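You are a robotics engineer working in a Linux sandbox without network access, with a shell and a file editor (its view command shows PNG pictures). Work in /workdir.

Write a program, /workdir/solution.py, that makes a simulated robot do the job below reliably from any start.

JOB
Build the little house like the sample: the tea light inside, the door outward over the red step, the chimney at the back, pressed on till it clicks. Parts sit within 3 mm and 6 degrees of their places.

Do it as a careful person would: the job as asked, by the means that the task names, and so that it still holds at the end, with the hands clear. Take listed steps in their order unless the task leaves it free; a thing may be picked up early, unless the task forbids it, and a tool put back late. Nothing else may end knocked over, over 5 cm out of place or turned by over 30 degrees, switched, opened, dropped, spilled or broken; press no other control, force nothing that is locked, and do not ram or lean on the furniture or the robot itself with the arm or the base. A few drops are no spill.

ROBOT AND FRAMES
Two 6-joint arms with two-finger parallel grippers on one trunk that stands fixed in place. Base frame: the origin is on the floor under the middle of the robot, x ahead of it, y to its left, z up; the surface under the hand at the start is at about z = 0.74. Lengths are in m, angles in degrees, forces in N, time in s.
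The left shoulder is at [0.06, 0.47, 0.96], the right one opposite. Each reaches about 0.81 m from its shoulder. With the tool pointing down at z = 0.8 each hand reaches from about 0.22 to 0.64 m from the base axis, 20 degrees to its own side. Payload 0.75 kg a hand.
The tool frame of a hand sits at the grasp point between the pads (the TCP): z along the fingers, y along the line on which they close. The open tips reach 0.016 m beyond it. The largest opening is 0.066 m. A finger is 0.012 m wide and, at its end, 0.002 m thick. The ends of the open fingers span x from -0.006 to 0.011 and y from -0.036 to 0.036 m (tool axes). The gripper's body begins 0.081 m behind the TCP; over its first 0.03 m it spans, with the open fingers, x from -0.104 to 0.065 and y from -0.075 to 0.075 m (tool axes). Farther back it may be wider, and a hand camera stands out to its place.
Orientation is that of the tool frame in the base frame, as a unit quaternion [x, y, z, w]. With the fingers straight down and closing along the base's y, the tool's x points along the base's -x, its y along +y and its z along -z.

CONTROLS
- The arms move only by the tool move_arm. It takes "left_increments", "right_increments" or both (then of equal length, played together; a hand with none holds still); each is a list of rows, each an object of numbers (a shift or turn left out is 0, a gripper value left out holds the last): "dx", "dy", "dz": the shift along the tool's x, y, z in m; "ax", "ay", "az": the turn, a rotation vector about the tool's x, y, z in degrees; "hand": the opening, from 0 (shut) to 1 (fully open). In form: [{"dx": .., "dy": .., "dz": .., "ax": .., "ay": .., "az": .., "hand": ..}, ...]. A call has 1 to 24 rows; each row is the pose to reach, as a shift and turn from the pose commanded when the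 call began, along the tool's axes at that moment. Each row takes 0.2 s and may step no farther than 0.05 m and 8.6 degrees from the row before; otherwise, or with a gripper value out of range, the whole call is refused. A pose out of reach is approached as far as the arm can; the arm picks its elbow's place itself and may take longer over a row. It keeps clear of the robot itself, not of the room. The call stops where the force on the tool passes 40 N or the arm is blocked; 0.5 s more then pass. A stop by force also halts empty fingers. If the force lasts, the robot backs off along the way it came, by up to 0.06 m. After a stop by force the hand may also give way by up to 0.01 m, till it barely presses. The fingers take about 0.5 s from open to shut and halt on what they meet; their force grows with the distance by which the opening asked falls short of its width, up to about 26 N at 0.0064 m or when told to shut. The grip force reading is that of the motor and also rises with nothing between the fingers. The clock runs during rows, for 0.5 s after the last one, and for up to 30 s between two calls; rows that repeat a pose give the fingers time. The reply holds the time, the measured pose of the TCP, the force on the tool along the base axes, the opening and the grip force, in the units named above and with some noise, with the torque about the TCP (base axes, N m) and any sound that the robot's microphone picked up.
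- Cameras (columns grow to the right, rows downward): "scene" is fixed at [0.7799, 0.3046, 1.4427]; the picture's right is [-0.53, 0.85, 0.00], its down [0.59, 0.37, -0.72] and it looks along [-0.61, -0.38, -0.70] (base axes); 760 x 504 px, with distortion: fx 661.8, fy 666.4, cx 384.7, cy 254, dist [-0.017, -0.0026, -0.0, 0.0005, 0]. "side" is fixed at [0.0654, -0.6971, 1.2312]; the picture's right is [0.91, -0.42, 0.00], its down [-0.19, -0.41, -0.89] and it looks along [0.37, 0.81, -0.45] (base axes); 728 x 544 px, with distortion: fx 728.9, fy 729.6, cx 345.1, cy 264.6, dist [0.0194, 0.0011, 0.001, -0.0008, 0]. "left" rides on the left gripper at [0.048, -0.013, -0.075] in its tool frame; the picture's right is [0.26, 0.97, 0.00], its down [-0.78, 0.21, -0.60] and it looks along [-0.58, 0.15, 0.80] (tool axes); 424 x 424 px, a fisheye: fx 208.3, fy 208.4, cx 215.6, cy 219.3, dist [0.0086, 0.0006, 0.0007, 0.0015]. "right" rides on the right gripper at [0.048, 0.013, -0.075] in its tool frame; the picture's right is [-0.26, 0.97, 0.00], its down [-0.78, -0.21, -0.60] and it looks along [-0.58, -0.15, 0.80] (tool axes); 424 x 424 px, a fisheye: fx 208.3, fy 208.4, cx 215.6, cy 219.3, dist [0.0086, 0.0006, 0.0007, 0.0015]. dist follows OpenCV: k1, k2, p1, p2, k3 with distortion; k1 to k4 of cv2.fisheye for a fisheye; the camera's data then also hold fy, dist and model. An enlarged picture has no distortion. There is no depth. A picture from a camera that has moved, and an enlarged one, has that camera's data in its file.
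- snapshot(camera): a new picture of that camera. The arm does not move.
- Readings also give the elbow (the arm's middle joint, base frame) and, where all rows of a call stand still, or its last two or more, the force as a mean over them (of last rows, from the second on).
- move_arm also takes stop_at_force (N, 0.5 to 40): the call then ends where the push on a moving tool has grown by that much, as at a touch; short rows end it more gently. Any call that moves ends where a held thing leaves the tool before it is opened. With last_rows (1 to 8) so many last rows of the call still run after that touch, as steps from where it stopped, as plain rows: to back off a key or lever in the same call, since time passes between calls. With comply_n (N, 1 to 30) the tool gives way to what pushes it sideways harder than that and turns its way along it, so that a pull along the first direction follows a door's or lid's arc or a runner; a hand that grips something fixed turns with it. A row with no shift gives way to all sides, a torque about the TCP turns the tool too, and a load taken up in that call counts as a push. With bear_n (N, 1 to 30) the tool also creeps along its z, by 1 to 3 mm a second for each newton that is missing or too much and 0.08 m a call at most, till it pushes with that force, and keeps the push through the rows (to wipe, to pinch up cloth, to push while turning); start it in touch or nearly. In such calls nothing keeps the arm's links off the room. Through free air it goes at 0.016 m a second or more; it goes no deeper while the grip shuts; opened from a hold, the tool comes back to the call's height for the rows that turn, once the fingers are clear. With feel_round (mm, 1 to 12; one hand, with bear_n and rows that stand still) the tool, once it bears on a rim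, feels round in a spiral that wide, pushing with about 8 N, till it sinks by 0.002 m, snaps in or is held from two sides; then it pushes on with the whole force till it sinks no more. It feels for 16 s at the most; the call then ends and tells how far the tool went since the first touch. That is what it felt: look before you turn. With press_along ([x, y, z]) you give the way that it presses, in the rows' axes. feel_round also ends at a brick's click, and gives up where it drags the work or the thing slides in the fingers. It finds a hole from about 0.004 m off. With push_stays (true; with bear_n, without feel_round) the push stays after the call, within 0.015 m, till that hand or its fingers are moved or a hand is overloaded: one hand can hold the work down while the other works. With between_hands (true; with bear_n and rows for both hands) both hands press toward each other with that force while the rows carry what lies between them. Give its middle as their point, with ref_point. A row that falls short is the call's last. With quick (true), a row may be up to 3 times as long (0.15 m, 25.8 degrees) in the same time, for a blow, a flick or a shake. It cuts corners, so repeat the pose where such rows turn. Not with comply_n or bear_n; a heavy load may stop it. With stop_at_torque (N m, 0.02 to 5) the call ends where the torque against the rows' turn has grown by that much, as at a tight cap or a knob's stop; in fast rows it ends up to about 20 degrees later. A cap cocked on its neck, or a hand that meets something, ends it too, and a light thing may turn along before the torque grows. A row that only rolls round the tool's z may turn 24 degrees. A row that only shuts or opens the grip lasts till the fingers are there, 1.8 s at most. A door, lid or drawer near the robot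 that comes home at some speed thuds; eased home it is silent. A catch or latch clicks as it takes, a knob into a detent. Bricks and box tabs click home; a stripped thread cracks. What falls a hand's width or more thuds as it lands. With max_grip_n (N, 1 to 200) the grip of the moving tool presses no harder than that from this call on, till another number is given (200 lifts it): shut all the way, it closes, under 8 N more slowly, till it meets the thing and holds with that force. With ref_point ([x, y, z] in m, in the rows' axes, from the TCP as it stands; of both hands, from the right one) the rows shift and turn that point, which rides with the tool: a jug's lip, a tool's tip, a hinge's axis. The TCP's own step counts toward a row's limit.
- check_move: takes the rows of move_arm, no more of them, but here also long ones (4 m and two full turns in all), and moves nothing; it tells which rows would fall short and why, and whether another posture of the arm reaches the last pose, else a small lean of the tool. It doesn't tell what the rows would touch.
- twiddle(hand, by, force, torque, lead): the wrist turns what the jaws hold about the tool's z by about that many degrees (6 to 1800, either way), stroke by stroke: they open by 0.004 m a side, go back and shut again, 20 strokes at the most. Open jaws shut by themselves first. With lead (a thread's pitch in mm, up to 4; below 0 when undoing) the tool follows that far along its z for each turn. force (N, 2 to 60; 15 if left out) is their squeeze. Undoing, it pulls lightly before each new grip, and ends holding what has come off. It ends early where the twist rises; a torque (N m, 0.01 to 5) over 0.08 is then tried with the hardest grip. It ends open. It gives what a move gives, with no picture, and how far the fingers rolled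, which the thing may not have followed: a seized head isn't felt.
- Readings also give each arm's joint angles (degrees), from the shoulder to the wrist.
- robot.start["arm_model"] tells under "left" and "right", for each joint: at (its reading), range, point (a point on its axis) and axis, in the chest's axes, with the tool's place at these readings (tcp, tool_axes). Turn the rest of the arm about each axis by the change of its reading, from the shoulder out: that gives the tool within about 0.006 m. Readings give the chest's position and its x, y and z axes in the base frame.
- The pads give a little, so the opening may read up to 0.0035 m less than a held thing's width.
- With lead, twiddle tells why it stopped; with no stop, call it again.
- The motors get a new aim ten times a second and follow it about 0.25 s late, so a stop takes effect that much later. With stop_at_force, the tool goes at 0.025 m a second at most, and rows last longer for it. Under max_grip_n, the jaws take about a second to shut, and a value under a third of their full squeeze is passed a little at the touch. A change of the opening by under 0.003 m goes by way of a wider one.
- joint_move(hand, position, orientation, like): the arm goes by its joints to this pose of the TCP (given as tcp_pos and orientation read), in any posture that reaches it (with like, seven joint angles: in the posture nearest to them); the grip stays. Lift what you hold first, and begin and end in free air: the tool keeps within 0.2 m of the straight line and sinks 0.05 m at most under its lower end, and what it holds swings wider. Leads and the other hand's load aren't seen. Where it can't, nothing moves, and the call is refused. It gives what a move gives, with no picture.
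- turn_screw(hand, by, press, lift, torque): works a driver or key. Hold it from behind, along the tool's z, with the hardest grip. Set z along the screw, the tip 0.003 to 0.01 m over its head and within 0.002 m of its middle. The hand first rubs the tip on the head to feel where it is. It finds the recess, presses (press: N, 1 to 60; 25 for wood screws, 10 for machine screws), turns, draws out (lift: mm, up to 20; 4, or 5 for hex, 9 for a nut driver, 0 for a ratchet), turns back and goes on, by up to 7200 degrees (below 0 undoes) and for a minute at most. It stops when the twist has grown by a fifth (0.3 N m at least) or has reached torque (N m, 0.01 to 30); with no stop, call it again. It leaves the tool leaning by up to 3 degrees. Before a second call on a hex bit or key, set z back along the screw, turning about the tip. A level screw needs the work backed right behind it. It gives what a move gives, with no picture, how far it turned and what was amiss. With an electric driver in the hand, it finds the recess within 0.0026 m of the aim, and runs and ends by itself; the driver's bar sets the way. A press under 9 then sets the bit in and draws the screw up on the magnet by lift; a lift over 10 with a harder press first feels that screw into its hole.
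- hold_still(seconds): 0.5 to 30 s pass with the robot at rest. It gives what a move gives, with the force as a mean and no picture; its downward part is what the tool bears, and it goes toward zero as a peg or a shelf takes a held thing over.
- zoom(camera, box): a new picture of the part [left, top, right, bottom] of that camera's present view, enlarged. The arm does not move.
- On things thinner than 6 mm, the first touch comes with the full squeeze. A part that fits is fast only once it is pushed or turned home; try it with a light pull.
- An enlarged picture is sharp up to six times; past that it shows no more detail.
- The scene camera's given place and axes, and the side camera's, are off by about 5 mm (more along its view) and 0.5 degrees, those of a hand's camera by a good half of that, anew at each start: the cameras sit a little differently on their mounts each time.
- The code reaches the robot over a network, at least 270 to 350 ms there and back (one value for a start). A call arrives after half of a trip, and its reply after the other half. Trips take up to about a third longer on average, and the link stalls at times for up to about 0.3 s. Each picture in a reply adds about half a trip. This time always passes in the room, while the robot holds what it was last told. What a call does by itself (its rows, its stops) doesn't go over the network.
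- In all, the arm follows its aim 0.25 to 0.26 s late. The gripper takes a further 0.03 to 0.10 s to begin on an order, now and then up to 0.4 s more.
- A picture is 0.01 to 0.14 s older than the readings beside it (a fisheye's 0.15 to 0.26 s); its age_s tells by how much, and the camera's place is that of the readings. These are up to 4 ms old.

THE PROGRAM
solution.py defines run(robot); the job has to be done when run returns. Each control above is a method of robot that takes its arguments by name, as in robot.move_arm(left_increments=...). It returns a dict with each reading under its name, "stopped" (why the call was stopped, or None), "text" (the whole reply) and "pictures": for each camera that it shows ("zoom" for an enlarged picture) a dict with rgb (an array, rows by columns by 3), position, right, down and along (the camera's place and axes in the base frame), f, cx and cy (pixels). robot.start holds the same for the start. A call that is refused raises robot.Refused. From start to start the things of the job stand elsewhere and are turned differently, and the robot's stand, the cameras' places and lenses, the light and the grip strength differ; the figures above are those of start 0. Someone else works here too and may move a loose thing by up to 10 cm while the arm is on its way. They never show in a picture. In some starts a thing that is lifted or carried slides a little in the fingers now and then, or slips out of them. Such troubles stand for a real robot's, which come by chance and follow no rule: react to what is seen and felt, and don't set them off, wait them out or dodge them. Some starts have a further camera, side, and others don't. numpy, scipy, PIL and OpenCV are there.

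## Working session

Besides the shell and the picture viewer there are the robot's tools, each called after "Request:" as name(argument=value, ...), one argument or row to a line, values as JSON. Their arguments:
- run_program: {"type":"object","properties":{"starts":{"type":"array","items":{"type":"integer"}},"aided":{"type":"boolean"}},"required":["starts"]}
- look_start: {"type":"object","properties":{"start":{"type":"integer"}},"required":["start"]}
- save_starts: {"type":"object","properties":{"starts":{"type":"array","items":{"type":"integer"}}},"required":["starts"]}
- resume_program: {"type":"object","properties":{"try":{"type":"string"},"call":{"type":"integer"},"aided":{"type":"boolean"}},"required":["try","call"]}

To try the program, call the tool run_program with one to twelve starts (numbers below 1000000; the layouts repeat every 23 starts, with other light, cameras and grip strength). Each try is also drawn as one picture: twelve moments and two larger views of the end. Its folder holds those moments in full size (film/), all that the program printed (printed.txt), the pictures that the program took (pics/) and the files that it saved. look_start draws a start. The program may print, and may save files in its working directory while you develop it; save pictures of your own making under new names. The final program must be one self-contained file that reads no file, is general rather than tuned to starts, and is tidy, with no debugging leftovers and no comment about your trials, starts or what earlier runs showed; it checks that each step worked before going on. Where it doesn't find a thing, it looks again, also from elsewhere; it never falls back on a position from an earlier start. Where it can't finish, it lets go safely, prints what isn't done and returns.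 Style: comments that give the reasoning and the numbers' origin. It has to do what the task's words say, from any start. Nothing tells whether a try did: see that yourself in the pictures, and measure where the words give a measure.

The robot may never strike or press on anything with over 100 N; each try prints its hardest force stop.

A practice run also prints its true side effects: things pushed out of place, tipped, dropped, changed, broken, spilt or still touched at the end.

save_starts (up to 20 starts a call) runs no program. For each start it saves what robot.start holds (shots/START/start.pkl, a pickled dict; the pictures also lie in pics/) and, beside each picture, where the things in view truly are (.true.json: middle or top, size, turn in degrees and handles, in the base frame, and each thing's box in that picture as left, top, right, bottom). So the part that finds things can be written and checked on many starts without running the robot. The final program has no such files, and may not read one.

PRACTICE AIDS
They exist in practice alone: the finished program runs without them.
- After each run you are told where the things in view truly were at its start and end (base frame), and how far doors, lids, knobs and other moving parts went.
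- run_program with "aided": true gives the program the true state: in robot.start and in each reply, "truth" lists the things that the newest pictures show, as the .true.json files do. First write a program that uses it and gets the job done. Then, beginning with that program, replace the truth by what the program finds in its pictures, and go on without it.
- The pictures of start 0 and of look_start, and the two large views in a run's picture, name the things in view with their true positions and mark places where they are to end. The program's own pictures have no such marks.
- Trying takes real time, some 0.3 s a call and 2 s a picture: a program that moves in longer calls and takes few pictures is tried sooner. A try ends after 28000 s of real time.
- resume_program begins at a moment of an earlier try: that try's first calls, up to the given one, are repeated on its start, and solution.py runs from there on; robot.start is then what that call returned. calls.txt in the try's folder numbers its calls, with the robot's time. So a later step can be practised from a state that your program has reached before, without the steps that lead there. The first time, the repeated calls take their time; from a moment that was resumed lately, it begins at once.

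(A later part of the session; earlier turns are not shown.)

```bash
cd /workdir; cat src/30_vision* src/35_fallen*
```

```text
# ----------------------------------------------------------------------------------------------
# Vision: the shapes' edges are fitted to the edges in a picture.
# ----------------------------------------------------------------------------------------------

# Each material's mean and spread in (log brightness, log red/green, log green/blue), relative to
# the white table in the same picture, which takes out the exposure and the colour cast.
COLOURS = np.array([[(-0.10, 0.00, 0.00), (0.28, 0.05, 0.06)],     # TABLE
                    [(-0.02, 0.02, 0.07), (0.28, 0.05, 0.07)],     # WHITE
                    [(-1.50, 0.00, 0.00), (0.38, 0.12, 0.14)],     # DARK
                    [(-0.95, 1.05, -0.05), (0.50, 0.30, 0.20)],    # RED
                    [(-0.75, 0.25, 0.40), (0.55, 0.10, 0.14)],     # WOOD
                    [(-1.10, 0.31, 0.24), (0.45, 0.11, 0.10)],     # BURNT
                    [(-0.40, 0.30, 0.70), (0.40, 0.12, 0.22)],     # AMBER
                    [(-1.50, 0.10, 0.15), (0.50, 0.18, 0.28)]], np.float32)  # HOLE


class View:
    """A picture with its lens and the pose of its camera."""

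    def __init__(self, picture, camera=None):
        self.rgb = np.asarray(picture["rgb"], np.float32)
        self.size = np.array(self.rgb.shape[1::-1])
        self.focal = np.array([picture["f"], picture.get("fy", picture["f"])])
        self.centre = np.array([picture["cx"], picture["cy"]])
        self.lens, self.dist = picture.get("model"), picture.get("dist")
        self.stated_pose = shift(*np.asarray(picture["position"]) * 1000)
        axes = np.transpose([picture[k] for k in ("right", "down", "along")])
        self.stated_pose[:3, :3] = Rotation.from_matrix(axes).as_matrix()
        self.camera, self.pose = camera, camera.pose if camera else self.stated_pose
        coarse = cv2.blur(self.rgb, (3, 3))[::4, ::4].reshape(-1, 3)
        pale = coarse.min(1)
        self.white = np.maximum(np.median(coarse[pale >= 0.8 * np.percentile(pale, 97)], axis=0), 20)
        self.maps, self.mount, self.others = {}, None, None

    def pixels(self, points):
        """Where points in the camera's frame lie in the picture."""
        x, z = points[..., :2], points[..., 2:]
        if self.lens == "fisheye":
            off = np.maximum(norm(x, axis=-1, keepdims=True), 1e-9)
            angle = np.arctan2(off, z)
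            x = x / off * angle * np.polyval([*self.dist[3::-1], 1], angle ** 2)
        else:
            x = x / np.maximum(z, 1e-3)
            if self.dist is not None:
                k1, k2, p1, p2, k3 = self.dist
                r2 = np.minimum((x ** 2).sum(-1, keepdims=True), 1.5)
                skew = np.array([p2, p1])
                x = x * (np.polyval([k3, k2, k1, 1], r2) + 2 * (x @ skew)[..., None]) + r2 * skew
        return x * self.focal + self.centre

    def project(self, points):
        return self.pixels(apply(inv(self.pose), points))

    def rays(self, pixels):
        """Directions in the room of these pixels (the lens is undone by iteration)."""
        x = (pixels - self.centre) / self.focal
        for _ in range(5):
            off = np.maximum(norm(x, axis=-1, keepdims=True), 1e-9)
            if self.lens == "fisheye":
                ray = np.concatenate([x / off * np.sin(off), np.cos(off)], -1)
            else:
                ray = np.concatenate([x, np.ones_like(off)], -1)
            x = x + (pixels - self.pixels(ray)) / self.focal
        return unit(ray) @ self.pose[:3, :3].T

    def shows(self, pixels, margin=4):
        inside = ((pixels > margin) & (pixels < self.size - 1 - margin)).all(-1)
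        if self.lens == "fisheye":      # black beyond the image circle
            inside &= norm(pixels - self.centre, axis=-1) < 0.52 * self.size[0] - margin
        return inside

    def likeness(self, rgb, material):
        """0 to 1: how well these colours suit the material(s)."""
        logs = np.log(np.maximum(rgb, 0) / self.white + 0.06) - np.log(1.06)
        features = np.stack([logs.mean(-1), logs[..., 0] - logs[..., 1], logs[..., 1] - logs[..., 2]], -1)
        misfit = (((features - COLOURS[material, 0]) / COLOURS[material, 1]) ** 2).sum(-1)
        return 1 / (1 + (misfit / 7) ** 3)

    def material_maps(self, blur):
        """Each material's likeness over the picture at half size, blurred by so many pixels."""
        if not self.maps:
            small = cv2.resize(self.rgb, None, fx=0.5, fy=0.5, interpolation=cv2.INTER_AREA)
            self.maps[0] = self.likeness(small, np.arange(UNKNOWN)[:, None, None]).astype(np.float32)
        if blur not in self.maps:
            self.maps[blur] = np.array([cv2.GaussianBlur(m, None, blur) for m in self.maps[0]])
        return self.maps[blur]


def sample(image, pixels):
    maps = np.clip(pixels, -1e4, 1e4).astype(np.float32)
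    return cv2.remap(image, maps[..., 0], maps[..., 1], cv2.INTER_LINEAR, borderMode=cv2.BORDER_REPLICATE)


def cast(origin, rays, bodies):
    """For each ray the distance, the material, the body's index and the normal of the first hit."""
    depth, normal = np.full(len(rays), np.inf), np.zeros((len(rays), 3))
    material, owner = np.full(len(rays), TABLE), np.full(len(rays), -1)
    for index, body in enumerate(bodies):
        pose = body.pose
        start, along = apply(inv(pose), origin), rays @ pose[:3, :3]
        for solid in body.shape.solids:
            to_centre = solid.centre - start
            near = np.flatnonzero(to_centre @ to_centre - (along @ to_centre) ** 2 < solid.radius ** 2)
            if not len(near):
                continue
            rate = along[near] @ solid.planes[:, :3].T + 1e-12
            reach = -(solid.planes[:, :3] @ start + solid.planes[:, 3]) / rate
            entries = np.where(rate < 0, reach, -np.inf)
            face, enter = entries.argmax(1), entries.max(1)
            hit = (enter > 0) & (enter < np.where(rate > 0, reach, np.inf).min(1)) & (enter < depth[near])
            near, face = near[hit], face[hit]
            depth[near], material[near], owner[near] = enter[hit], solid.materials[face], index
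            normal[near] = solid.planes[face, :3] @ pose[:3, :3].T
    return depth, material, owner, normal


class Outline:
    """The points on the bodies' edges that should show in a view, with the material on each side."""

    def __init__(self, view, bodies, others=()):
        eye, everything = view.pose[:3, 3], [*bodies, *others]
        owner = np.concatenate([np.full(len(b.shape.points), i) for i, b in enumerate(bodies)])
        local = np.vstack([b.shape.points for b in bodies])
        points = np.vstack([apply(b.pose, b.shape.points) for b in bodies])
        tangents = np.vstack([b.shape.tangents @ b.pose[:3, :3].T for b in bodies])
        distance = norm(points - eye, axis=1)
        across = np.cross(unit(points - eye), tangents)
        keep = np.flatnonzero(view.shows(view.project(points)) & (norm(across, axis=1) > 0.03))
        owner, local, points, tangents = owner[keep], local[keep], points[keep], tangents[keep]
        distance, across = distance[keep], unit(across[keep])

        # Rays just beside an edge tell whether it is hidden and what lies on either side. Those
        # 2 pixels away must find the same, or the two sides would blur into a third material.
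        hits = [cast(eye, unit(points + side * 0.01 * across - eye), everything) for side in (-1, 1)]
        (depth_a, a, owner_a, normal_a), (depth_b, b, owner_b, normal_b) = hits
        good = (np.abs(np.minimum(depth_a, depth_b) - distance) < 0.6) & (np.maximum(a, b) < UNKNOWN)
        apart = (owner_a != owner_b) | ((normal_a * normal_b).sum(1) < 0.3)
        good &= (a != b) | ((a == WHITE) & apart)
        good &= (np.maximum(a, b) > WHITE) | (points[:, 2] > TABLE_Z + 3)    # else lost in its own shadow
        step = (2 * distance / view.focal[0])[:, None] * across
        for side, material in ((-1, a), (1, b)):
            rays = unit(points[good] + side * step[good] - eye)
            good[good] = cast(eye, rays, everything)[1] == material[good]

        # Edges that point at the camera crowd into few pixels: keep one point for each.
        pixels = view.project(points)
        keep = np.flatnonzero(good)
        keep = keep[np.unique((pixels[keep] / 2).round(), axis=0, return_index=True)[1]]
        self.owner, self.local, self.pixels = owner[keep], local[keep], pixels[keep]
        self.materials = np.c_[a[keep], b[keep]]
        self.along = unit(view.project(points[keep] + 0.05 * tangents[keep]) - self.pixels)
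        self.normal = self.along[:, ::-1] * (1, -1)
        outward = view.project(points[keep] + 0.05 * across[keep]) - self.pixels
        self.normal *= np.sign((self.normal * outward).sum(1, keepdims=True))

    def edges(self, view, reach):
        """The steps in colour across each point: (offsets in pixels, how well each one suits)."""
        offsets = np.arange(-reach - 3, reach + 3.1, 0.5)
        line = self.pixels[:, None] + offsets[:, None] * self.normal[:, None]
        colours = sum(sample(view.rgb, line + k * self.along[:, None]) for k in (-1, 0, 1)) / 3
        colours = cv2.GaussianBlur(colours, (7, 1), 1.2)
        slope = norm((colours[:, 7:-3] - colours[:, 3:-7]) / view.white, axis=-1)
        before, here, after = slope[:, :-2], slope[:, 1:-1], slope[:, 2:]
        a, b = self.materials[:, :1], self.materials[:, 1:]
        suits = view.likeness(colours[:, 1:-11], a) * view.likeness(colours[:, 11:-1], b)
        contrast = 0.05 + 0.35 * np.abs(np.exp(COLOURS[a, 0, 0]) - np.exp(COLOURS[b, 0, 0]))
        suits = suits * here ** 2 / (here ** 2 + contrast ** 2) * ((here > before) & (here >= after))
        exact = offsets[6:-6] + 0.25 * (before - after) / np.minimum(before + after - 2 * here, -1e-6)
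        best = np.argsort(-suits, axis=1)[:, :4]
        return np.take_along_axis(exact, best, 1), np.take_along_axis(suits, best, 1)


class Play:
    """The ways in which some bodies may be off relative to a view's camera, each of unit spread."""

    def __init__(self, view, bodies):
        self.view, self.bodies, self.world = view, bodies, bodies[0].world
        self.others = view.others or [body for body in self.world.bodies() if body not in bodies]
        relative = np.vstack([body.rates(body.pose) - view.camera.rates(body.pose) for body in bodies])
        sizes, ways = np.linalg.eigh(relative @ self.world.doubt @ relative.T)
        ways, sizes = ways[:, sizes > 1e-6], np.sqrt(sizes[sizes > 1e-6])
        self.motions = (ways * sizes).reshape(len(bodies), 6, -1)
        self.errors = self.world.doubt @ relative.T @ (ways / sizes)
        self.used = np.zeros(len(sizes))

    def pixel_rates(self, outline):
        """The outline's pixels now, and how they move with each way: (N, 2) and (N, 2, ways)."""
        points, rates = np.zeros_like(outline.local), np.zeros((len(outline.local), 3, len(self.used)))
        for i, (body, motion) in enumerate(zip(self.bodies, self.motions)):
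            mine, pose = outline.owner == i, body.pose
            turned = np.cross(np.radians(motion[3:].T), outline.local[mine, None]).transpose(0, 2, 1)
            points[mine], rates[mine] = apply(pose, outline.local[mine]), pose[:3, :3] @ (motion[:3] + turned)
        pixels = self.view.project(points)
        lens = np.stack([(self.view.project(points + 0.05 * e) - pixels) / 0.05 for e in np.eye(3)], -1)
        return pixels, lens @ rates

    def use(self, step):
        self.used = self.used + step
        errors = self.errors @ step
        for node in self.world.nodes:
            if errors[node.block].any():
                node.nudge(errors[node.block])
        self.view.pose = self.view.camera.pose

    def narrow(self, information):
        self.world.doubt -= self.errors @ (np.eye(len(self.used)) - inv(information)) @ self.errors.T


def rough_fit(play):
    """Brings the bodies within a few pixels by trying many poses, narrowing round the best ones."""
    random = np.random.default_rng(0)
    for narrowing in range(2):
        outline = Outline(play.view, play.bodies, play.others)
        chosen = random.permutation(np.flatnonzero(outline.materials.max(1, initial=0) > WHITE))[:160]
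        if len(chosen) < 8:
            return
        pixels, rates = (x[chosen] for x in play.pixel_rates(outline))
        (a, b), normal = outline.materials[chosen].T, outline.normal[chosen]
        rates = rates.reshape(-1, len(play.used))
        _, sizes, ways = np.linalg.svd(rates, full_matrices=False)
        ways = ways[sizes > 2.5 * np.sqrt(len(chosen))]     # the rest is within the fine fit's reach
        if not len(ways):
            return
        rates, used = rates @ ways.T, ways @ play.used
        mean, root = np.zeros(len(ways)), np.eye(len(ways)) * 1.2 * 0.4 ** narrowing
        for count in (3000, 1000, 600, 600, 600, 600):
            blur = int(np.clip(np.sqrt(((rates @ root) ** 2).sum() / len(chosen)) / 7, 1, 4)) * 0.6
            soft = play.view.material_maps(blur)
            tries = mean + random.normal(size=(count, len(mean))) @ root.T
            tries[0] = mean
            places = (pixels + (tries @ rates.T).reshape(count, -1, 2)) / 2
            sides = []
            for side, this, that in ((-1, a, b), (1, b, a)):
                at = places + side * (blur + 0.5) * normal + 0.25
                x, y = (np.clip(at[..., k], 0, soft.shape[2 - k] - 1).astype(int) for k in (0, 1))
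                sides.append(np.maximum(soft[this, y, x] - 0.5 * soft[that, y, x], 0))
            score = np.sqrt(sides[0] * sides[1]).mean(1) - 0.002 * ((tries + used) ** 2).sum(1)
            best = tries[np.argsort(-score)[:25]]
            weights = np.geomspace(1, 0.1, len(best))
            mean = np.average(best, axis=0, weights=weights)
            root = np.linalg.cholesky(np.cov(best.T, aweights=weights) + 0.03 * root @ root.T)
        play.use(mean @ ways)


class Fit:
    """Corrects the world until the bodies' edges lie on the picture's.

    `found` tells for each point of the outline, from 0 to 1, whether the picture bears it out.
    """

    def __init__(self, view, bodies, reaches=(10, 5, 3)):
        self.play = play = Play(view, bodies)
        rough_fit(play)
        for reach in reaches:
            self.outline = outline = Outline(view, bodies, play.others)
            self.found = np.zeros(len(outline.owner))
            if len(outline.owner) < 6:
                return
            offsets, suits = outline.edges(view, reach)
            rows = np.arange(len(offsets))
            for width in np.geomspace(reach / 2, max(reach / 6, 0.6), 5):
                pixels, rates = play.pixel_rates(outline)
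                rates = np.einsum("ni,nik->nk", outline.normal, rates)
                gaps = offsets - ((pixels - outline.pixels) * outline.normal).sum(1, keepdims=True)
                weights = suits / (1 + (gaps / width) ** 2 / 2) ** 2
                pick = weights.argmax(1)
                gap, suit = gaps[rows, pick], suits[rows, pick]
                # Neighbouring points err alike, so each counts as if it were twice as far off.
                weight = weights[rows, pick] / (2 * width) ** 2
                information = rates.T @ (rates * weight[:, None]) + np.eye(len(play.used))
                play.use(np.linalg.solve(information, rates.T @ (weight * gap) - play.used))
        play.narrow(information)
        self.found = np.minimum(suit / 0.3, 1) * (np.abs(gap) < 1.5)

    def points(self, body=None, material=None):
        """`found` for the points of one body, or for those beside one material."""
        mine = np.ones(len(self.found), bool)
        if body is not None:
            mine &= self.outline.owner == self.play.bodies.index(body)
        if material is not None:
            mine &= (self.outline.materials == material).any(1)
        return self.found[mine]


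def share(found, fewest=25):
    """The share of the expected edge points that were found; very few of them count for less."""
    return found.sum() / max(len(found), fewest)


def guesses(view, shape, rests, centre, reach, known):
    """Slides a shape over the table round a centre, in each of its ways to rest there.

    Returns (score, pose) for the best place of each: how well the picture has the right material
    at points spread over the shape and just round it. What known bodies cover doesn't count.
    """
    random = np.random.default_rng(0)
    free = np.ones(view.material_maps(1.2).shape[1:], np.float32)
    for body in known:
        for solid in body.shape.solids:
            corners = apply(inv(view.pose) @ body.pose, solid.corners)
            if corners[:, 2].min() > 10:
                cv2.fillConvexPoly(free, cv2.convexHull((view.pixels(corners) / 2).astype(np.int32)), 0.0)
    maps = np.pad(view.material_maps(1.2) * free, ((0, 0), (1, 1), (1, 1)))
    steps = np.arange(-reach, reach + 1, np.clip(shape.radius / 9, 3, 9))
    shifts, eye, results = grid(steps, steps, [0]), view.pose[:3, 3], []
    for rest in rests:
        pose = on_table(*centre) @ rest
        aims = random.choice(shape.points, (2, 800))
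        aims = shape.middle + (aims[0] + (aims[1] - aims[0]) * random.random((800, 1)) - shape.middle) * 1.4
        rays = unit(apply(pose, aims) - eye)
        depth, material, _, _ = cast(eye, rays, [Placed(shape, pose)])
        points = eye + rays * np.where(material == TABLE, norm(apply(pose, aims) - eye, axis=1), depth)[:, None]
        scores, weights = [], []
        for kind in np.unique(material[material < UNKNOWN]):
            pixels = view.project(points[material == kind][:16] + shifts[:, None]) / 2 + 1.25
            x, y = (np.clip(pixels[..., k], 0, maps.shape[2 - k] - 1).astype(int) for k in (0, 1))
            scores.append(np.log(maps[kind, y, x].mean(1) + 0.05))
            weights.append(np.sqrt(min((material == kind).sum(), 60)))
        score = np.exp(np.average(scores, axis=0, weights=weights))
        results.append((score.max(), shift(*shifts[score.argmax()]) @ pose))
    return results


# ----------------------------------------------------------------------------------------------
# Finding a fallen part, which may lie in any position and on other things.
# ----------------------------------------------------------------------------------------------

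SLANTS = 8                      # edges are sorted into so many directions
BLURS = (5.0, 2.5, 1.2)         # mm; a search begins with blurred pictures and ends with sharp ones


def edge_maps(rgb):
    """For each direction, from 0 to 1, where a picture has sharp edges. Shadows and grain are soft."""
    offsets, logs, steps = grid(range(-9, 10), range(-9, 10)) @ (1j, 1), np.log(rgb + 10), []
    for slant in range(SLANTS):
        turned = (offsets * np.exp(-1j * np.pi * slant / SLANTS)).reshape(19, 19)
        fine, soft = (turned.imag * np.exp(-(turned.imag / s) ** 2 / 2 - (turned.real / 3) ** 2 / 2) / s ** 3
                      for s in (1.1, 3.0))
        steps.append(norm(cv2.filter2D(logs, -1, fine), axis=-1) - norm(cv2.filter2D(logs, -1, soft), axis=-1))
    steps = np.maximum(steps, 1e-6)
    noise = max(np.median(steps.max(0)), 0.03)
    return np.clip(steps / noise / 2 - 1, 0, 1) * (steps / steps.max(0)) ** 2


class Surprise:
    """What a view shows that the table and the known bodies don't explain: materials and edges."""

    def __init__(self, view, centre):
        self.view, likeness = view, view.material_maps(0.6)
        rows, columns = likeness.shape[1:]
        rays = view.rays(grid(range(rows), range(columns))[:, ::-1] * 2 + 0.5)
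        depth, material, owner, normal = cast(view.pose[:3, 3], rays, view.others)
        self.depth, expected = depth.reshape(rows, columns), material.reshape(rows, columns)
        # Known edges may be a pixel or two off, so any material expected that near will do.
        explained = np.max([plain * binary_dilation(expected == kind) for kind, plain in enumerate([*likeness, 1])], axis=0)
        self.materials = ((likeness - explained) * (expected < UNKNOWN)).astype(np.float32)
        faces = (material + 10 * owner + normal @ (0.3, 0.7, 1.1)).reshape(rows, columns)
        free = ~binary_dilation((expected == UNKNOWN) | (norm(np.gradient(faces), axis=0) > 0.01))
        edges = [cv2.resize(cv2.dilate(m, None), (columns, rows), interpolation=cv2.INTER_AREA) * free
                 for m in edge_maps(view.rgb)]
        self.edges = {}
        for blur in BLURS:
            size = max(blur * view.focal[0] / norm(view.pose[:3, 3] - centre) / 2, 0.6)
            near = np.minimum([1.5 * size * cv2.GaussianBlur(m, None, size) for m in edges], 1)
            # Where edges run all ways, one in the right direction says little.
            self.edges[blur] = near - 0.7 * near.mean(0) - 0.1 * cv2.GaussianBlur(free.astype(np.float32), None, size)

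    def locate(self, points):
        """For points in the camera's frame: their rows and columns in the maps, and whether they show."""
        pixels = self.view.pixels(points)
        x, y = (np.clip(pixels[..., k] / 2 + 0.25, 0, self.depth.shape[1 - k] - 1).astype(int) for k in (0, 1))
        return y, x, self.view.shows(pixels) & (norm(points, axis=-1) < self.depth[y, x] + 2)

    def gain(self, poses, surface, rims, blur):
        """How much of the surprise a shape explains at each of these poses."""
        relative = (inv(self.view.pose) @ poses).astype(np.float32)
        rotations, shifts = relative[:, :3, :3].transpose(0, 2, 1), relative[:, None, :3, 3]
        to_eye = -(rotations @ unit(shifts).transpose(0, 2, 1))[..., 0]
        points, normals, materials = surface
        y, x, shown = self.locate(points @ rotations + shifts)
        colour = (self.materials[materials, y, x] * np.maximum(to_eye @ normals.T, 0) * shown).mean(1)
        points, tangents, normals = rims
        points, tangents = points @ rotations + shifts, tangents @ rotations
        along = tangents[..., :2] * points[..., 2:] - points[..., :2] * tangents[..., 2:]
        slants = np.round(np.arctan2(along[..., 1], along[..., 0]) * SLANTS / np.pi).astype(int) % SLANTS
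        y, x, shown = self.locate(points)
        shown &= np.maximum(to_eye @ normals[:, 0].T, to_eye @ normals[:, 1].T) > 0
        return 2 * colour + (self.edges[blur][slants, y, x] * shown).mean(1)


def likely_poses(views, shape, centre, reach, ground):
    """A few poses near a centre that best explain what is new in several views, the best first.

    Many poses climb by random steps, never sinking into the table or the bodies on it (`ground`).
    As the parts look much the same when turned over, the best one is also tried in all its turns.
    """
    random, surprises = np.random.default_rng(0), [Surprise(view, centre) for view in views]
    surface, rims = ([(points - shape.middle).astype(np.float32), ways.astype(np.float32), rest]
                     for points, ways, rest in (shape.surface(100, random), shape.rims(80, random)))
    feelers, half = random.permutation(shape.feelers)[:120] - shape.middle, int(reach + shape.radius)
    sky = apply(shift(*centre[:2], TABLE_Z), grid(range(-half, half), range(-half, half), [0]))
    heights = 1e5 - np.minimum(cast(sky.mean(0) + 1e5 * UP, unit(sky - sky.mean(0) - 1e5 * UP), ground)[0], 1e5)
    heights = cv2.erode(TABLE_Z + heights.reshape(2 * half, -1), None)

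    def lowest(poses):
        points = feelers @ poses[:, :3, :3].transpose(0, 2, 1)
        cells = np.clip(points[..., :2] + poses[:, None, :2, 3] - centre[:2] + half, 0, 2 * half - 1).astype(int)
        return (heights[cells[..., 0], cells[..., 1]] - points[..., 2]).max(1)

    def gains(poses, blur):
        floor = lowest(poses)
        poses[:, 2, 3] = np.clip(poses[:, 2, 3], floor - TAB, floor + 3)
        return sum(surprise.gain(poses, surface, rims, blur) for surprise in surprises)

    def climb(poses, blur, rounds, tries):
        for step in np.geomspace(2.5, 0.7, rounds) * blur:
            brood = np.repeat(poses, tries, axis=0)
            moves = random.normal(size=(len(brood), 6)) * step * (random.random((len(brood), 6)) < 0.5)
            moves[::tries] = 0
            brood[:, :3, 3] += moves[:, :3] / 2
            brood[:, :3, :3] = Rotation.from_rotvec(moves[:, 3:] / shape.radius).as_matrix() @ brood[:, :3, :3]
            scores = gains(brood, blur).reshape(-1, tries)
            poses = brood[np.arange(len(poses)) * tries + scores.argmax(1)]
        return poses[np.argsort(-scores.max(1))]

    cube, count = Rotation.create_group("O").as_matrix(), 12000
    poses = on_table(*(centre[:2] + random.uniform(-reach, reach, (count, 2))).T, random.uniform(0, 360, count))
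    poses[::2, :3, :3] = Rotation.from_quat(random.normal(size=(count // 2, 4))).as_matrix()
    poses[:, :3, :3] = poses[:, :3, :3] @ random.choice(cube, count)
    poses[:, 2, 3] = lowest(poses)
    coarse, medium, fine = BLURS
    poses = climb(climb(poses, coarse, 1, 1)[:500], coarse, 8, 5)
    poses = climb(poses[:120], medium, 16, 6)
    turned = np.repeat(poses[:1], len(cube), axis=0)
    turned[:, :3, :3] = poses[0, :3, :3] @ cube
    distinct = []
    for pose in climb(np.concatenate([poses[:30], climb(turned, medium, 16, 8)]), fine, 20, 8):
        pose = pose @ shift(*-shape.middle)
        if not any(shape.looks_the_same(inv(other) @ pose) for other in distinct):
            distinct.append(pose)
    return distinct[:8]
```

```bash
cd /workdir; cat src/40_arm* src/45_sight*
```

```text
# ----------------------------------------------------------------------------------------------
# The arms.
# ----------------------------------------------------------------------------------------------

DOWN = turn("y", 180)                           # fingers down, closing along y
UPPER_ARM, UPPER_ARM_BEND = 305.85, 11.227      # link sizes, from the robot's arm model
FOREARM, HAND = 300.0, 199.8
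OPENING = 66.0
PADS_GIVE = 3.5         # the opening reads up to this much less than a held thing's width
FULL_GRIP = 200.0       # this number lifts the limit on the grip's force
# Friction holds each joint until its aim leads by about this much (measured by slow sweeps).
FRICTION = np.array([0.24, 0.65, 0.48, 0.13, 0.10, 0.40])
SHAKE = FRICTION * (2.6, -2.8, 2.7, 3.3, 3.3, 2.2)     # the motors' lag passes on about a third of it
STIFFNESS = np.array([1.0, 3.8, 3.8, 1.3, 0.65, 0.25])  # N m a degree, from pressing on the work
LONGEST_SPAN = 598.0    # from shoulder to wrist, with the elbow still bent by 18 degrees
MARGIN_SPARE = 7.0      # plans keep this many degrees more off the joints' limits than moves must
# What fixed offsets of the joints leave unexplained of the hand's true pose; it goes with posture.
POSTURE_ERROR = np.array([0.8, 0.8, 0.8, 0.35, 0.35, 0.35])


class Joints(Node):
    """An arm's chain of joints. Here `local` and the error are the offsets of their readings."""

    def __init__(self, world, side):
        super().__init__(world, local=np.zeros(6), spread=(1.0, 1.0, 1.0, 2.2, 2.2, 2.2))
        self.sign = -1 if side == "left" else 1
        self.shoulder = np.array([60.0, -470.0 * self.sign, 960.0])
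        self.readings = np.zeros(6)

    def elbow(self, joints):
        """The forearm's frame: at the elbow, with z towards the wrist."""
        return (shift(*self.shoulder) @ turn("z", self.sign * joints[0]) @ turn("y", joints[1] + UPPER_ARM_BEND)
                @ shift(z=UPPER_ARM) @ turn("y", joints[2] - UPPER_ARM_BEND))

    def forward(self, joints):
        return (self.elbow(joints) @ shift(z=FOREARM) @ turn("z", self.sign * joints[3]) @ turn("y", joints[4])
                @ turn("z", self.sign * joints[5]) @ shift(z=HAND))

    def inverse(self, pose):
        """Joint angles (elbow up) for a pose or an array of poses; a straight arm if too far."""
        wrist = pose[..., :3, 3] - HAND * pose[..., :3, 2] - self.shoulder
        x, y, z = np.moveaxis(wrist, -1, 0)
        span = np.clip(norm(wrist, axis=-1), 50, UPPER_ARM + FOREARM - 0.01)
        waist = np.arctan2(y, x)
        upper = np.arctan2(np.hypot(x, y), z) - np.arccos(
            (UPPER_ARM ** 2 + span ** 2 - FOREARM ** 2) / (2 * UPPER_ARM * span))
        bend = np.arccos((span ** 2 - UPPER_ARM ** 2 - FOREARM ** 2) / (2 * UPPER_ARM * FOREARM))
        cw, sw, cf, sf = np.cos(waist), np.sin(waist), np.cos(upper + bend), np.sin(upper + bend)
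        forearm = np.array([[cw * cf, sw * cf, -sf], [-sw, cw, 0 * cw], [cw * sf, sw * sf, cf]])
        m = np.moveaxis(forearm, (0, 1), (-2, -1)) @ pose[..., :3, :3]
        angles = np.stack([self.sign * waist, upper, bend, self.sign * np.arctan2(m[..., 1, 2], m[..., 0, 2]),
                           np.arccos(np.clip(m[..., 2, 2], -1, 1)),
                           self.sign * np.arctan2(m[..., 2, 1], -m[..., 2, 0])], -1)
        return np.degrees(angles) + (0, -UPPER_ARM_BEND, UPPER_ARM_BEND, 0, 0, 0)

    def jacobian(self, joints):
        """The tool's motion in its own frame for one degree of each joint."""
        back = inv(self.forward(joints))
        return np.transpose([to_six(back @ self.forward(joints + 0.01 * e)) for e in np.eye(6)]) / 0.01

    @property
    def pose(self):
        return self.forward(self.readings + self.local)

    def own_rates(self):
        return self.jacobian(self.readings + self.local)

    def nudge(self, error):
        self.local = self.local + error


class Trouble(Exception):
    """A step did not work out as planned."""


class Link:
    """The calls to the robot. Sounds are collected, whichever reply tells of them."""

    def __init__(self, robot):
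        self.robot, self.start, self.heard = robot, robot.start, ""

    def call(self, control, **arguments):
        try:
            reply = getattr(self.robot, control)(**arguments)
        except self.robot.Refused as refusal:
            raise Trouble(f"{control} was refused: {refusal}") from refusal
        self.heard += str(reply.get("heard") or "")
        return reply


class Arm(Node):
    """One arm. Poses are true poses of the tool; joint angles are as the motors read them."""

    def __init__(self, link, world, side):
        self.link, self.side, self.joints = link, side, Joints(world, side)
        super().__init__(world, self.joints, spread=POSTURE_ERROR)
        self.fingers = [Body(world, "finger", shape, self) for shape in FINGERS]
        self.palm, self.forearm = Body(world, "hand", PALM, self), Body(world, "forearm", LIMB, self)
        self.held, self.grasp, self.pinching = None, None, False
        self.read(link.start)
        self.start_afresh()
        mount = inv(self.pose) @ View(link.start["pictures"][side]).stated_pose
        self.eye = Node(world, self, mount, (2.2, 2.2, 4.0, 0.3, 0.3, 0.3))

    def start_afresh(self):
        """Rows count from the commanded pose, which no reply tells: `aim` is the estimate of it."""
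        self.goal = self.joints.readings
        self.aim, self.aim_is_rough = self.joints.forward(self.goal - self.sag(self.goal)), True
        self.lead = np.zeros(6)     # how far the joints' aims run ahead of their goals

    def forward(self, joints):
        return self.joints.forward(joints + self.joints.local) @ self.local

    def inverse(self, pose):
        return self.joints.inverse(pose @ inv(self.local)) - self.joints.local

    @property
    def goal_pose(self):
        return self.forward(self.goal)

    def margin(self, pose):
        """Degrees left to the nearest joint limit, straight elbow or straight wrist."""
        joints = self.inverse(pose)
        low, high = (-60, -60, 36, -165, 15, -168), (110, 75, 150, 165, 120, 168)
        return np.minimum(joints - low, high - joints).min(-1)

    @staticmethod
    def sag(joints):
        """How far gravity bends shoulder and elbow beyond their aims (fitted to readings)."""
        upper, fore = np.sin(np.radians([joints[1] + UPPER_ARM_BEND, joints[1] + joints[2]]))
        return np.array([0, 0.71 * upper + 0.33 * fore, 0.77 * fore, 0, 0, 0])

    def read(self, reply):
        """Takes the joint angles, sharpened by the TCP's position, which is read more finely."""
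        joints = np.delete(reply[self.side + "_joint angles"], 2)
        pose = self.joints.forward(joints)
        rates = self.joints.jacobian(joints)[:3]
        missing = apply(inv(pose), np.array(reply[self.side + "_tcp_pos"]) * 1000)
        joints = joints + rates.T @ np.linalg.solve(rates @ rates.T + 6 * np.eye(3), missing)
        keep = np.exp(-norm(joints - self.joints.readings) / 60)
        self.local = from_six(keep * to_six(self.local))
        self.loosen(POSTURE_ERROR * np.sqrt(1 - keep ** 2), keep=keep)
        self.joints.readings = joints
        self.width = reply[self.side + "_grip_width"] * 1000
        for finger, side in zip(self.fingers, (-1, 1)):
            finger.local = shift(y=side * self.width / 2)
        self.forearm.local = inv(pose) @ self.joints.elbow(joints)

    def send(self, aims, width=None, **options):
        """Plays joint aims, each in one row if the limits on a row's step allow."""
        poses = [self.aim]
        for joints in aims:
            poses += stages(poses[-1], self.joints.forward(joints - self.sag(joints)), 46, 8.2)
        for first in range(1, len(poses), 24):
            batch = poses[first:first + 24]
            steps = [to_six(inv(self.aim) @ pose) / (1e3, 1e3, 1e3, 1, 1, 1) for pose in batch]
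            rows = [dict(zip(("dx", "dy", "dz", "ax", "ay", "az"), step.tolist())) for step in steps]
            if width is not None:
                rows[0]["hand"] = float(np.clip(width / OPENING, 0, 1))
            reply = self.link.call("move_arm", **{self.side + "_increments": rows}, **options)
            self.read(reply)
            self.aim = batch[-1]
            stopped = reply["stopped"] or "fell short" * ("out of reach" in reply["text"])
            if stopped:
                self.start_afresh()
            if self.held and (self.width < min(self.grasp.width - PADS_GIVE, 0.7 * self.grasp.width)
                              or "left the tool" in stopped):
                lost, self.held = self.held, None
                lost.lose()
                lost.upset = True
                raise Trouble(f"the {lost.name} slipped out of the fingers")
            if stopped:
                raise Trouble(f"the {self.side} arm {stopped}")

    def follow(self, goals):
        """Goes through joint goals, each joint's aim leading by its friction in the way it turns."""
        aims = []
        for goal in goals:
            self.lead = np.clip(self.lead + 6 * (goal - self.goal), -FRICTION, FRICTION)
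            self.goal = goal
            aims.append(goal + self.lead)
        self.send(aims)

    def within_reach(self, pose):
        """The pose, drawn towards the shoulder if the elbow would have to be too straight."""
        out = apply(pose, (0, 0, -HAND)) - self.joints.shoulder
        return shift(*-unit(out) * max(norm(out) - LONGEST_SPAN, 0)) @ pose

    def line(self, start, end, step):
        """Joint goals along a straight line, at most `step` mm and 6 degrees apart."""
        return [self.inverse(self.within_reach(pose)) for pose in stages(start, end, step, 6)]

    def swing(self, start, end, step):
        """Joint goals from one set of angles to another, at most `step` mm and 7 degrees apart."""
        poses = [self.forward(q) for q in np.linspace(start, end, 9)]
        sixes = np.array([to_six(inv(a) @ b) for a, b in zip(poses, poses[1:])])
        count = int(8 * max(norm(sixes[:, :3], axis=1).max() / step, norm(sixes[:, 3:], axis=1).max() / 7)) + 1
        return list(np.linspace(start, end, count + 1)[1:])

    def move(self, pose, step=15.0):
        goals = self.line(self.goal_pose, pose, step)
        self.follow(goals + goals[-1:])

    def glide(self, pose, step=1.5, push=0.0):
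        """A slow move with shaking aims. The shake hardly moves the joints, but it frees them from
        friction, and as it fades they come to rest close to their goals.

        At the end the fingertips push straight down with `push` N. Just aiming lower would also
        shove the work sideways, as the joints are not equally soft."""
        if self.margin(pose) < min(-MARGIN_SPARE, self.margin(self.goal_pose) - 1):
            raise Trouble(f"the {self.side} arm does not reach there")
        goals = self.line(self.goal_pose, pose, step)
        self.goal = goals[-1]
        levers = np.degrees(pose[2, :3] @ self.joints.jacobian(self.goal)[:3]) / 1000
        self.lead = -push * levers / STIFFNESS
        if push:
            goals += list(np.linspace(self.goal, self.goal + self.lead, 6)[1:])
        sizes = [1.0] * len(goals) + [*np.linspace(1, 0.35, 11), 0.0]
        goals += goals[-1:] * 12
        self.send([goal + SHAKE * (-1) ** i * size for i, (goal, size) in enumerate(zip(goals, sizes))])

    def settle(self, pose, gain):
        """Glides to a pose in free air. Where the hand comes to rest tells how far off `aim` is."""
        self.glide(pose, 4.0)
        miss = inv(self.joints.forward(self.goal)) @ self.joints.forward(self.joints.readings)
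        self.aim = self.aim @ from_six(gain * to_six(miss))

    def find_aim(self):
        if self.aim_is_rough:
            for gain in (1.0, 0.5):
                self.settle(self.goal_pose, gain)
            self.aim_is_rough = False

    def steer(self, pose, tolerance, point=TIP, tries=4):
        """Comes to rest in free air with a point of the tool's frame on its goal."""
        if norm((pose - self.goal_pose)[:3, 3]) > 8:
            self.move(pose, 8.0)
        for gain in (0.5, 0.35, 0.3, 0.25)[:tries]:
            self.settle(pose, gain)
            if norm((apply(self.pose, point) - apply(pose, point)) * (1, 1, 0.4)) < tolerance:
                return

    def grip(self, width, force=FULL_GRIP):
        self.pinching = not width
        self.send([self.goal + self.lead] * (2 if width else 5), width, max_grip_n=force)

    def relax(self):
        """Takes the aims back to where the joints are, so that nothing springs on letting go."""
        self.glide(self.pose, 5.0)


# ----------------------------------------------------------------------------------------------
# Looking and searching.
# ----------------------------------------------------------------------------------------------

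SEEN = 0.45     # wrong poses seldom get more than a third of their edge points borne out
GONE = 0.2      # even in deep shade, more are found of a thing that is there
SURE = 0.55     # a search picks the best of many poses, so it must ask for more
CLEARLY_SEEN = 0.65     # a part that has turned a little in the fingers may still get half
SHOT_ERROR = (0.25, 0.25, 0.5, 0.05, 0.05, 0.1)     # allows for lenses and shapes not being exact
GUESSED = np.array([6.0, 6.0, 0.0, 0.0, 0.0, 8.0])  # how far off `guesses` is
CLIMBED = np.array([2.0, 2.0, 2.0, 6.0, 6.0, 6.0])  # how far off `likely_poses` is
TILE = 110.0    # half the side of the squares in which the table is searched
TILES = grid((310, 530), (-440, -220, 0, 220))
CELL = 5.0
CELL_X, CELL_Y = np.arange(150, 720, CELL), np.arange(-500, 400, CELL)


class Sight:
    """All cameras, and the ways to use them."""

    def __init__(self, link, world, arms):
        self.link, self.world = link, world
        views = {name: View(picture) for name, picture in link.start["pictures"].items()}
        self.lenses, self.mounts = views, {arm.side: arm.eye for arm in arms}
        self.fixed = [name for name in ("scene", "side") if name in views]
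        for name in self.fixed:
            self.mounts[name] = Node(world, None, views[name].stated_pose, (4, 4, 8, 0.45, 0.45, 0.45))
        self.shot, self.first_views = Node(world), {}
        self.votes = np.zeros((2, len(CELL_X), len(CELL_Y)), int)   # for bare table, and against

    def picture(self, camera, points=None):
        """A new picture; enlarged on these points, if any (None if they are out of view)."""
        lens, mount = self.lenses[camera], self.mounts[camera]
        if points is None:
            view = View(self.link.call("snapshot", camera=camera)["pictures"][camera], self.shot)
        else:
            # The rim of a fisheye would take up most of the enlarged picture.
            rim = 0.1 * lens.size if lens.lens == "fisheye" else np.zeros(2)
            pixels = lens.pixels(apply(inv(mount.pose), points))
            low, high = np.maximum(pixels.min(0) - 14, rim), np.minimum(pixels.max(0) + 14, lens.size - rim)
            if (high - low).min() < 24:
                return None
            box = [int(x) for x in (*low, *high)]
            view = View(self.link.call("zoom", camera=camera, box=box)["pictures"]["zoom"], self.shot)
        view.mount, view.pose = mount, mount.pose
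        return view

    def keep(self, view):
        """Fixes a view's camera and the arms in it where they are, so that it can be used later."""
        view.mount = Node(self.world, None, view.mount.pose)
        view.others = [Placed(body.shape, body.pose) for body in self.world.bodies()]
        return view

    def open(self, view):
        self.shot.put(view.mount.pose, SHOT_ERROR, view.mount)
        view.pose = self.shot.pose
        return view

    def match(self, view, *groups, enough=SEEN):
        """Fits each group of bodies in turn, keeping the good fits.

        Tells for each body whether it is there; those that hardly show are left out."""
        verdicts = {}
        self.open(view)
        for bodies in groups:
            state, fit = self.world.state(), Fit(view, bodies)
            good = share(fit.found) > (enough if bodies is groups[-1] else SEEN)
            for body in bodies:
                found = fit.points(body) * good
                if share(found) > SEEN or len(found) > 20 and share(found) < GONE:
                    verdicts[body] = share(found) > SEEN
            if not good:
                self.world.restore(state)
                view.pose = self.shot.pose
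        return verdicts

    def look(self, cameras, *groups, focus=None, enough=SEEN):
        """Like `match`, in an enlarged picture of each camera. One that shows a body is enough."""
        if focus is None:
            focus = np.vstack([body.corners for bodies in groups for body in bodies])
        verdicts = {}
        for view in filter(None, (self.picture(camera, focus) for camera in cameras)):
            for body, there in self.match(view, *groups, enough=enough).items():
                verdicts[body] = verdicts.get(body) or there
        return verdicts

    def try_poses(self, views, body, poses, spread):
        """Leaves the body at the pose that fits best, and tells how well that is."""
        before, outcomes = self.world.state(), []
        for pose in poses:
            self.world.restore(before)
            body.put(pose, spread, pivot=pose @ shift(*body.shape.middle))
            fits = [Fit(self.open(view), [body]) for view in views]
            marks = np.concatenate([fit.points(material=body.shape.mark) for fit in fits])
            # A pose that hides the mark is a little less sure than one that shows it rightly.
            marked = min((marks.sum() + 3) / (len(marks) + 10) / 0.35, 1)
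            score = share(np.concatenate([fit.found for fit in fits])) * marked
            outcomes.append((score, self.world.state()))
        score, state = max(outcomes, key=lambda outcome: outcome[0])
        self.world.restore(state)
        return score

    def search(self, camera, bodies):
        """Looks with one camera for bodies that stand on the table; those found become known."""
        box = grid((-TILE - 50, TILE + 50), (-TILE - 50, TILE + 50), (0, 80))
        views = [(self.picture(camera, box + (*tile, TABLE_Z)), tile) for tile in TILES]
        for body in bodies:
            found = []
            for view, tile in views:
                if view:
                    found += guesses(self.open(view), body.shape, body.turns, tile, TILE, self.world.bodies())
            for _ in range(3):
                found = sorted((guess for guess in found if guess[0] > 0.3), key=lambda guess: -guess[0])
                if body.known or not found:
                    break
                near = [norm((pose - found[0][1])[:3, 3]) < body.shape.radius for _, pose in found]
                self.confirm(camera, body, [pose for (_, pose), here in zip(found, near) if here][:4])
                found = [guess for guess, here in zip(found, near) if not here]

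    def confirm(self, camera, body, poses):
        """Tries guessed poses, and the best one turned half round, in a close view."""
        before = self.world.state()
        view = self.picture(camera, apply(poses[0], body.shape.corners))
        if view:
            self.try_poses([view], body, poses, GUESSED)
            pose = body.pose
            self.world.restore(before)
            if self.try_poses([view], body, [pose, pose @ turn("z", 180)], GUESSED / 2) > SURE:
                body.regain()
            else:
                self.world.restore(before)

    def redness(self, view, door_pose):
        """For the points of a gable's door at this pose that a view shows, how red they are."""
        points, eye = apply(door_pose, DOOR_POINTS), view.pose[:3, 3]
        depth = cast(eye, unit(points - eye), self.world.bodies())[0]
        pixels = view.project(points)
        shown = view.shows(pixels) & (depth > norm(points - eye, axis=1)) & (unit(points - eye) @ door_pose[:3, 1] > 0.2)
        return view.likeness(sample(view.rgb, pixels[None])[0], RED)[shown]

    def changes(self, size):
        """The two places where the fixed cameras show most that is new and not known, of about this size."""
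        cells, change = grid(CELL_X, CELL_Y, [TABLE_Z + 10]), 0.0
        for camera, then in self.first_views.items():
            now, eye = self.keep(self.picture(camera)), then.pose[:3, 3]
            edges = cv2.blur(edge_maps(200 * (now.rgb + 20) / (then.rgb + 20)).max(0), (5, 5))
            hidden = np.isfinite(cast(eye, unit(cells - eye), then.others + now.others)[0]).reshape(len(CELL_X), -1)
            pixels = now.project(cells).reshape(*hidden.shape, 2)
            change += sample(edges, pixels) * (now.shows(pixels) & ~binary_dilation(hidden, iterations=2))
        change = cv2.GaussianBlur(change * binary_dilation(self.votes[0], iterations=20), None, size / CELL / 2).ravel()
        first = cells[change.argmax()]
        return [first, cells[np.argmax(change * (norm(cells - first, axis=1) > 2 * size))]]

    def map_table(self, view):
        """Notes which cells of the table this view shows bare and which it shows covered."""
        cells, eye = grid(CELL_X, CELL_Y, [TABLE_Z]), view.pose[:3, 3]
        hidden = np.isfinite(cast(eye, unit(cells - eye), self.world.bodies())[0])
        pixels = view.project(cells).reshape(len(CELL_X), len(CELL_Y), 2)
        shown = view.shows(pixels) & ~binary_dilation(hidden.reshape(pixels.shape[:2]), iterations=2)
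        colours = sample(view.rgb, pixels) / view.white
        bare = (colours.min(-1) > 0.55) & (colours.min(-1) > 0.78 * colours.max(-1))   # stains and shade pass
        self.votes += [shown & bare, shown & ~bare]
```

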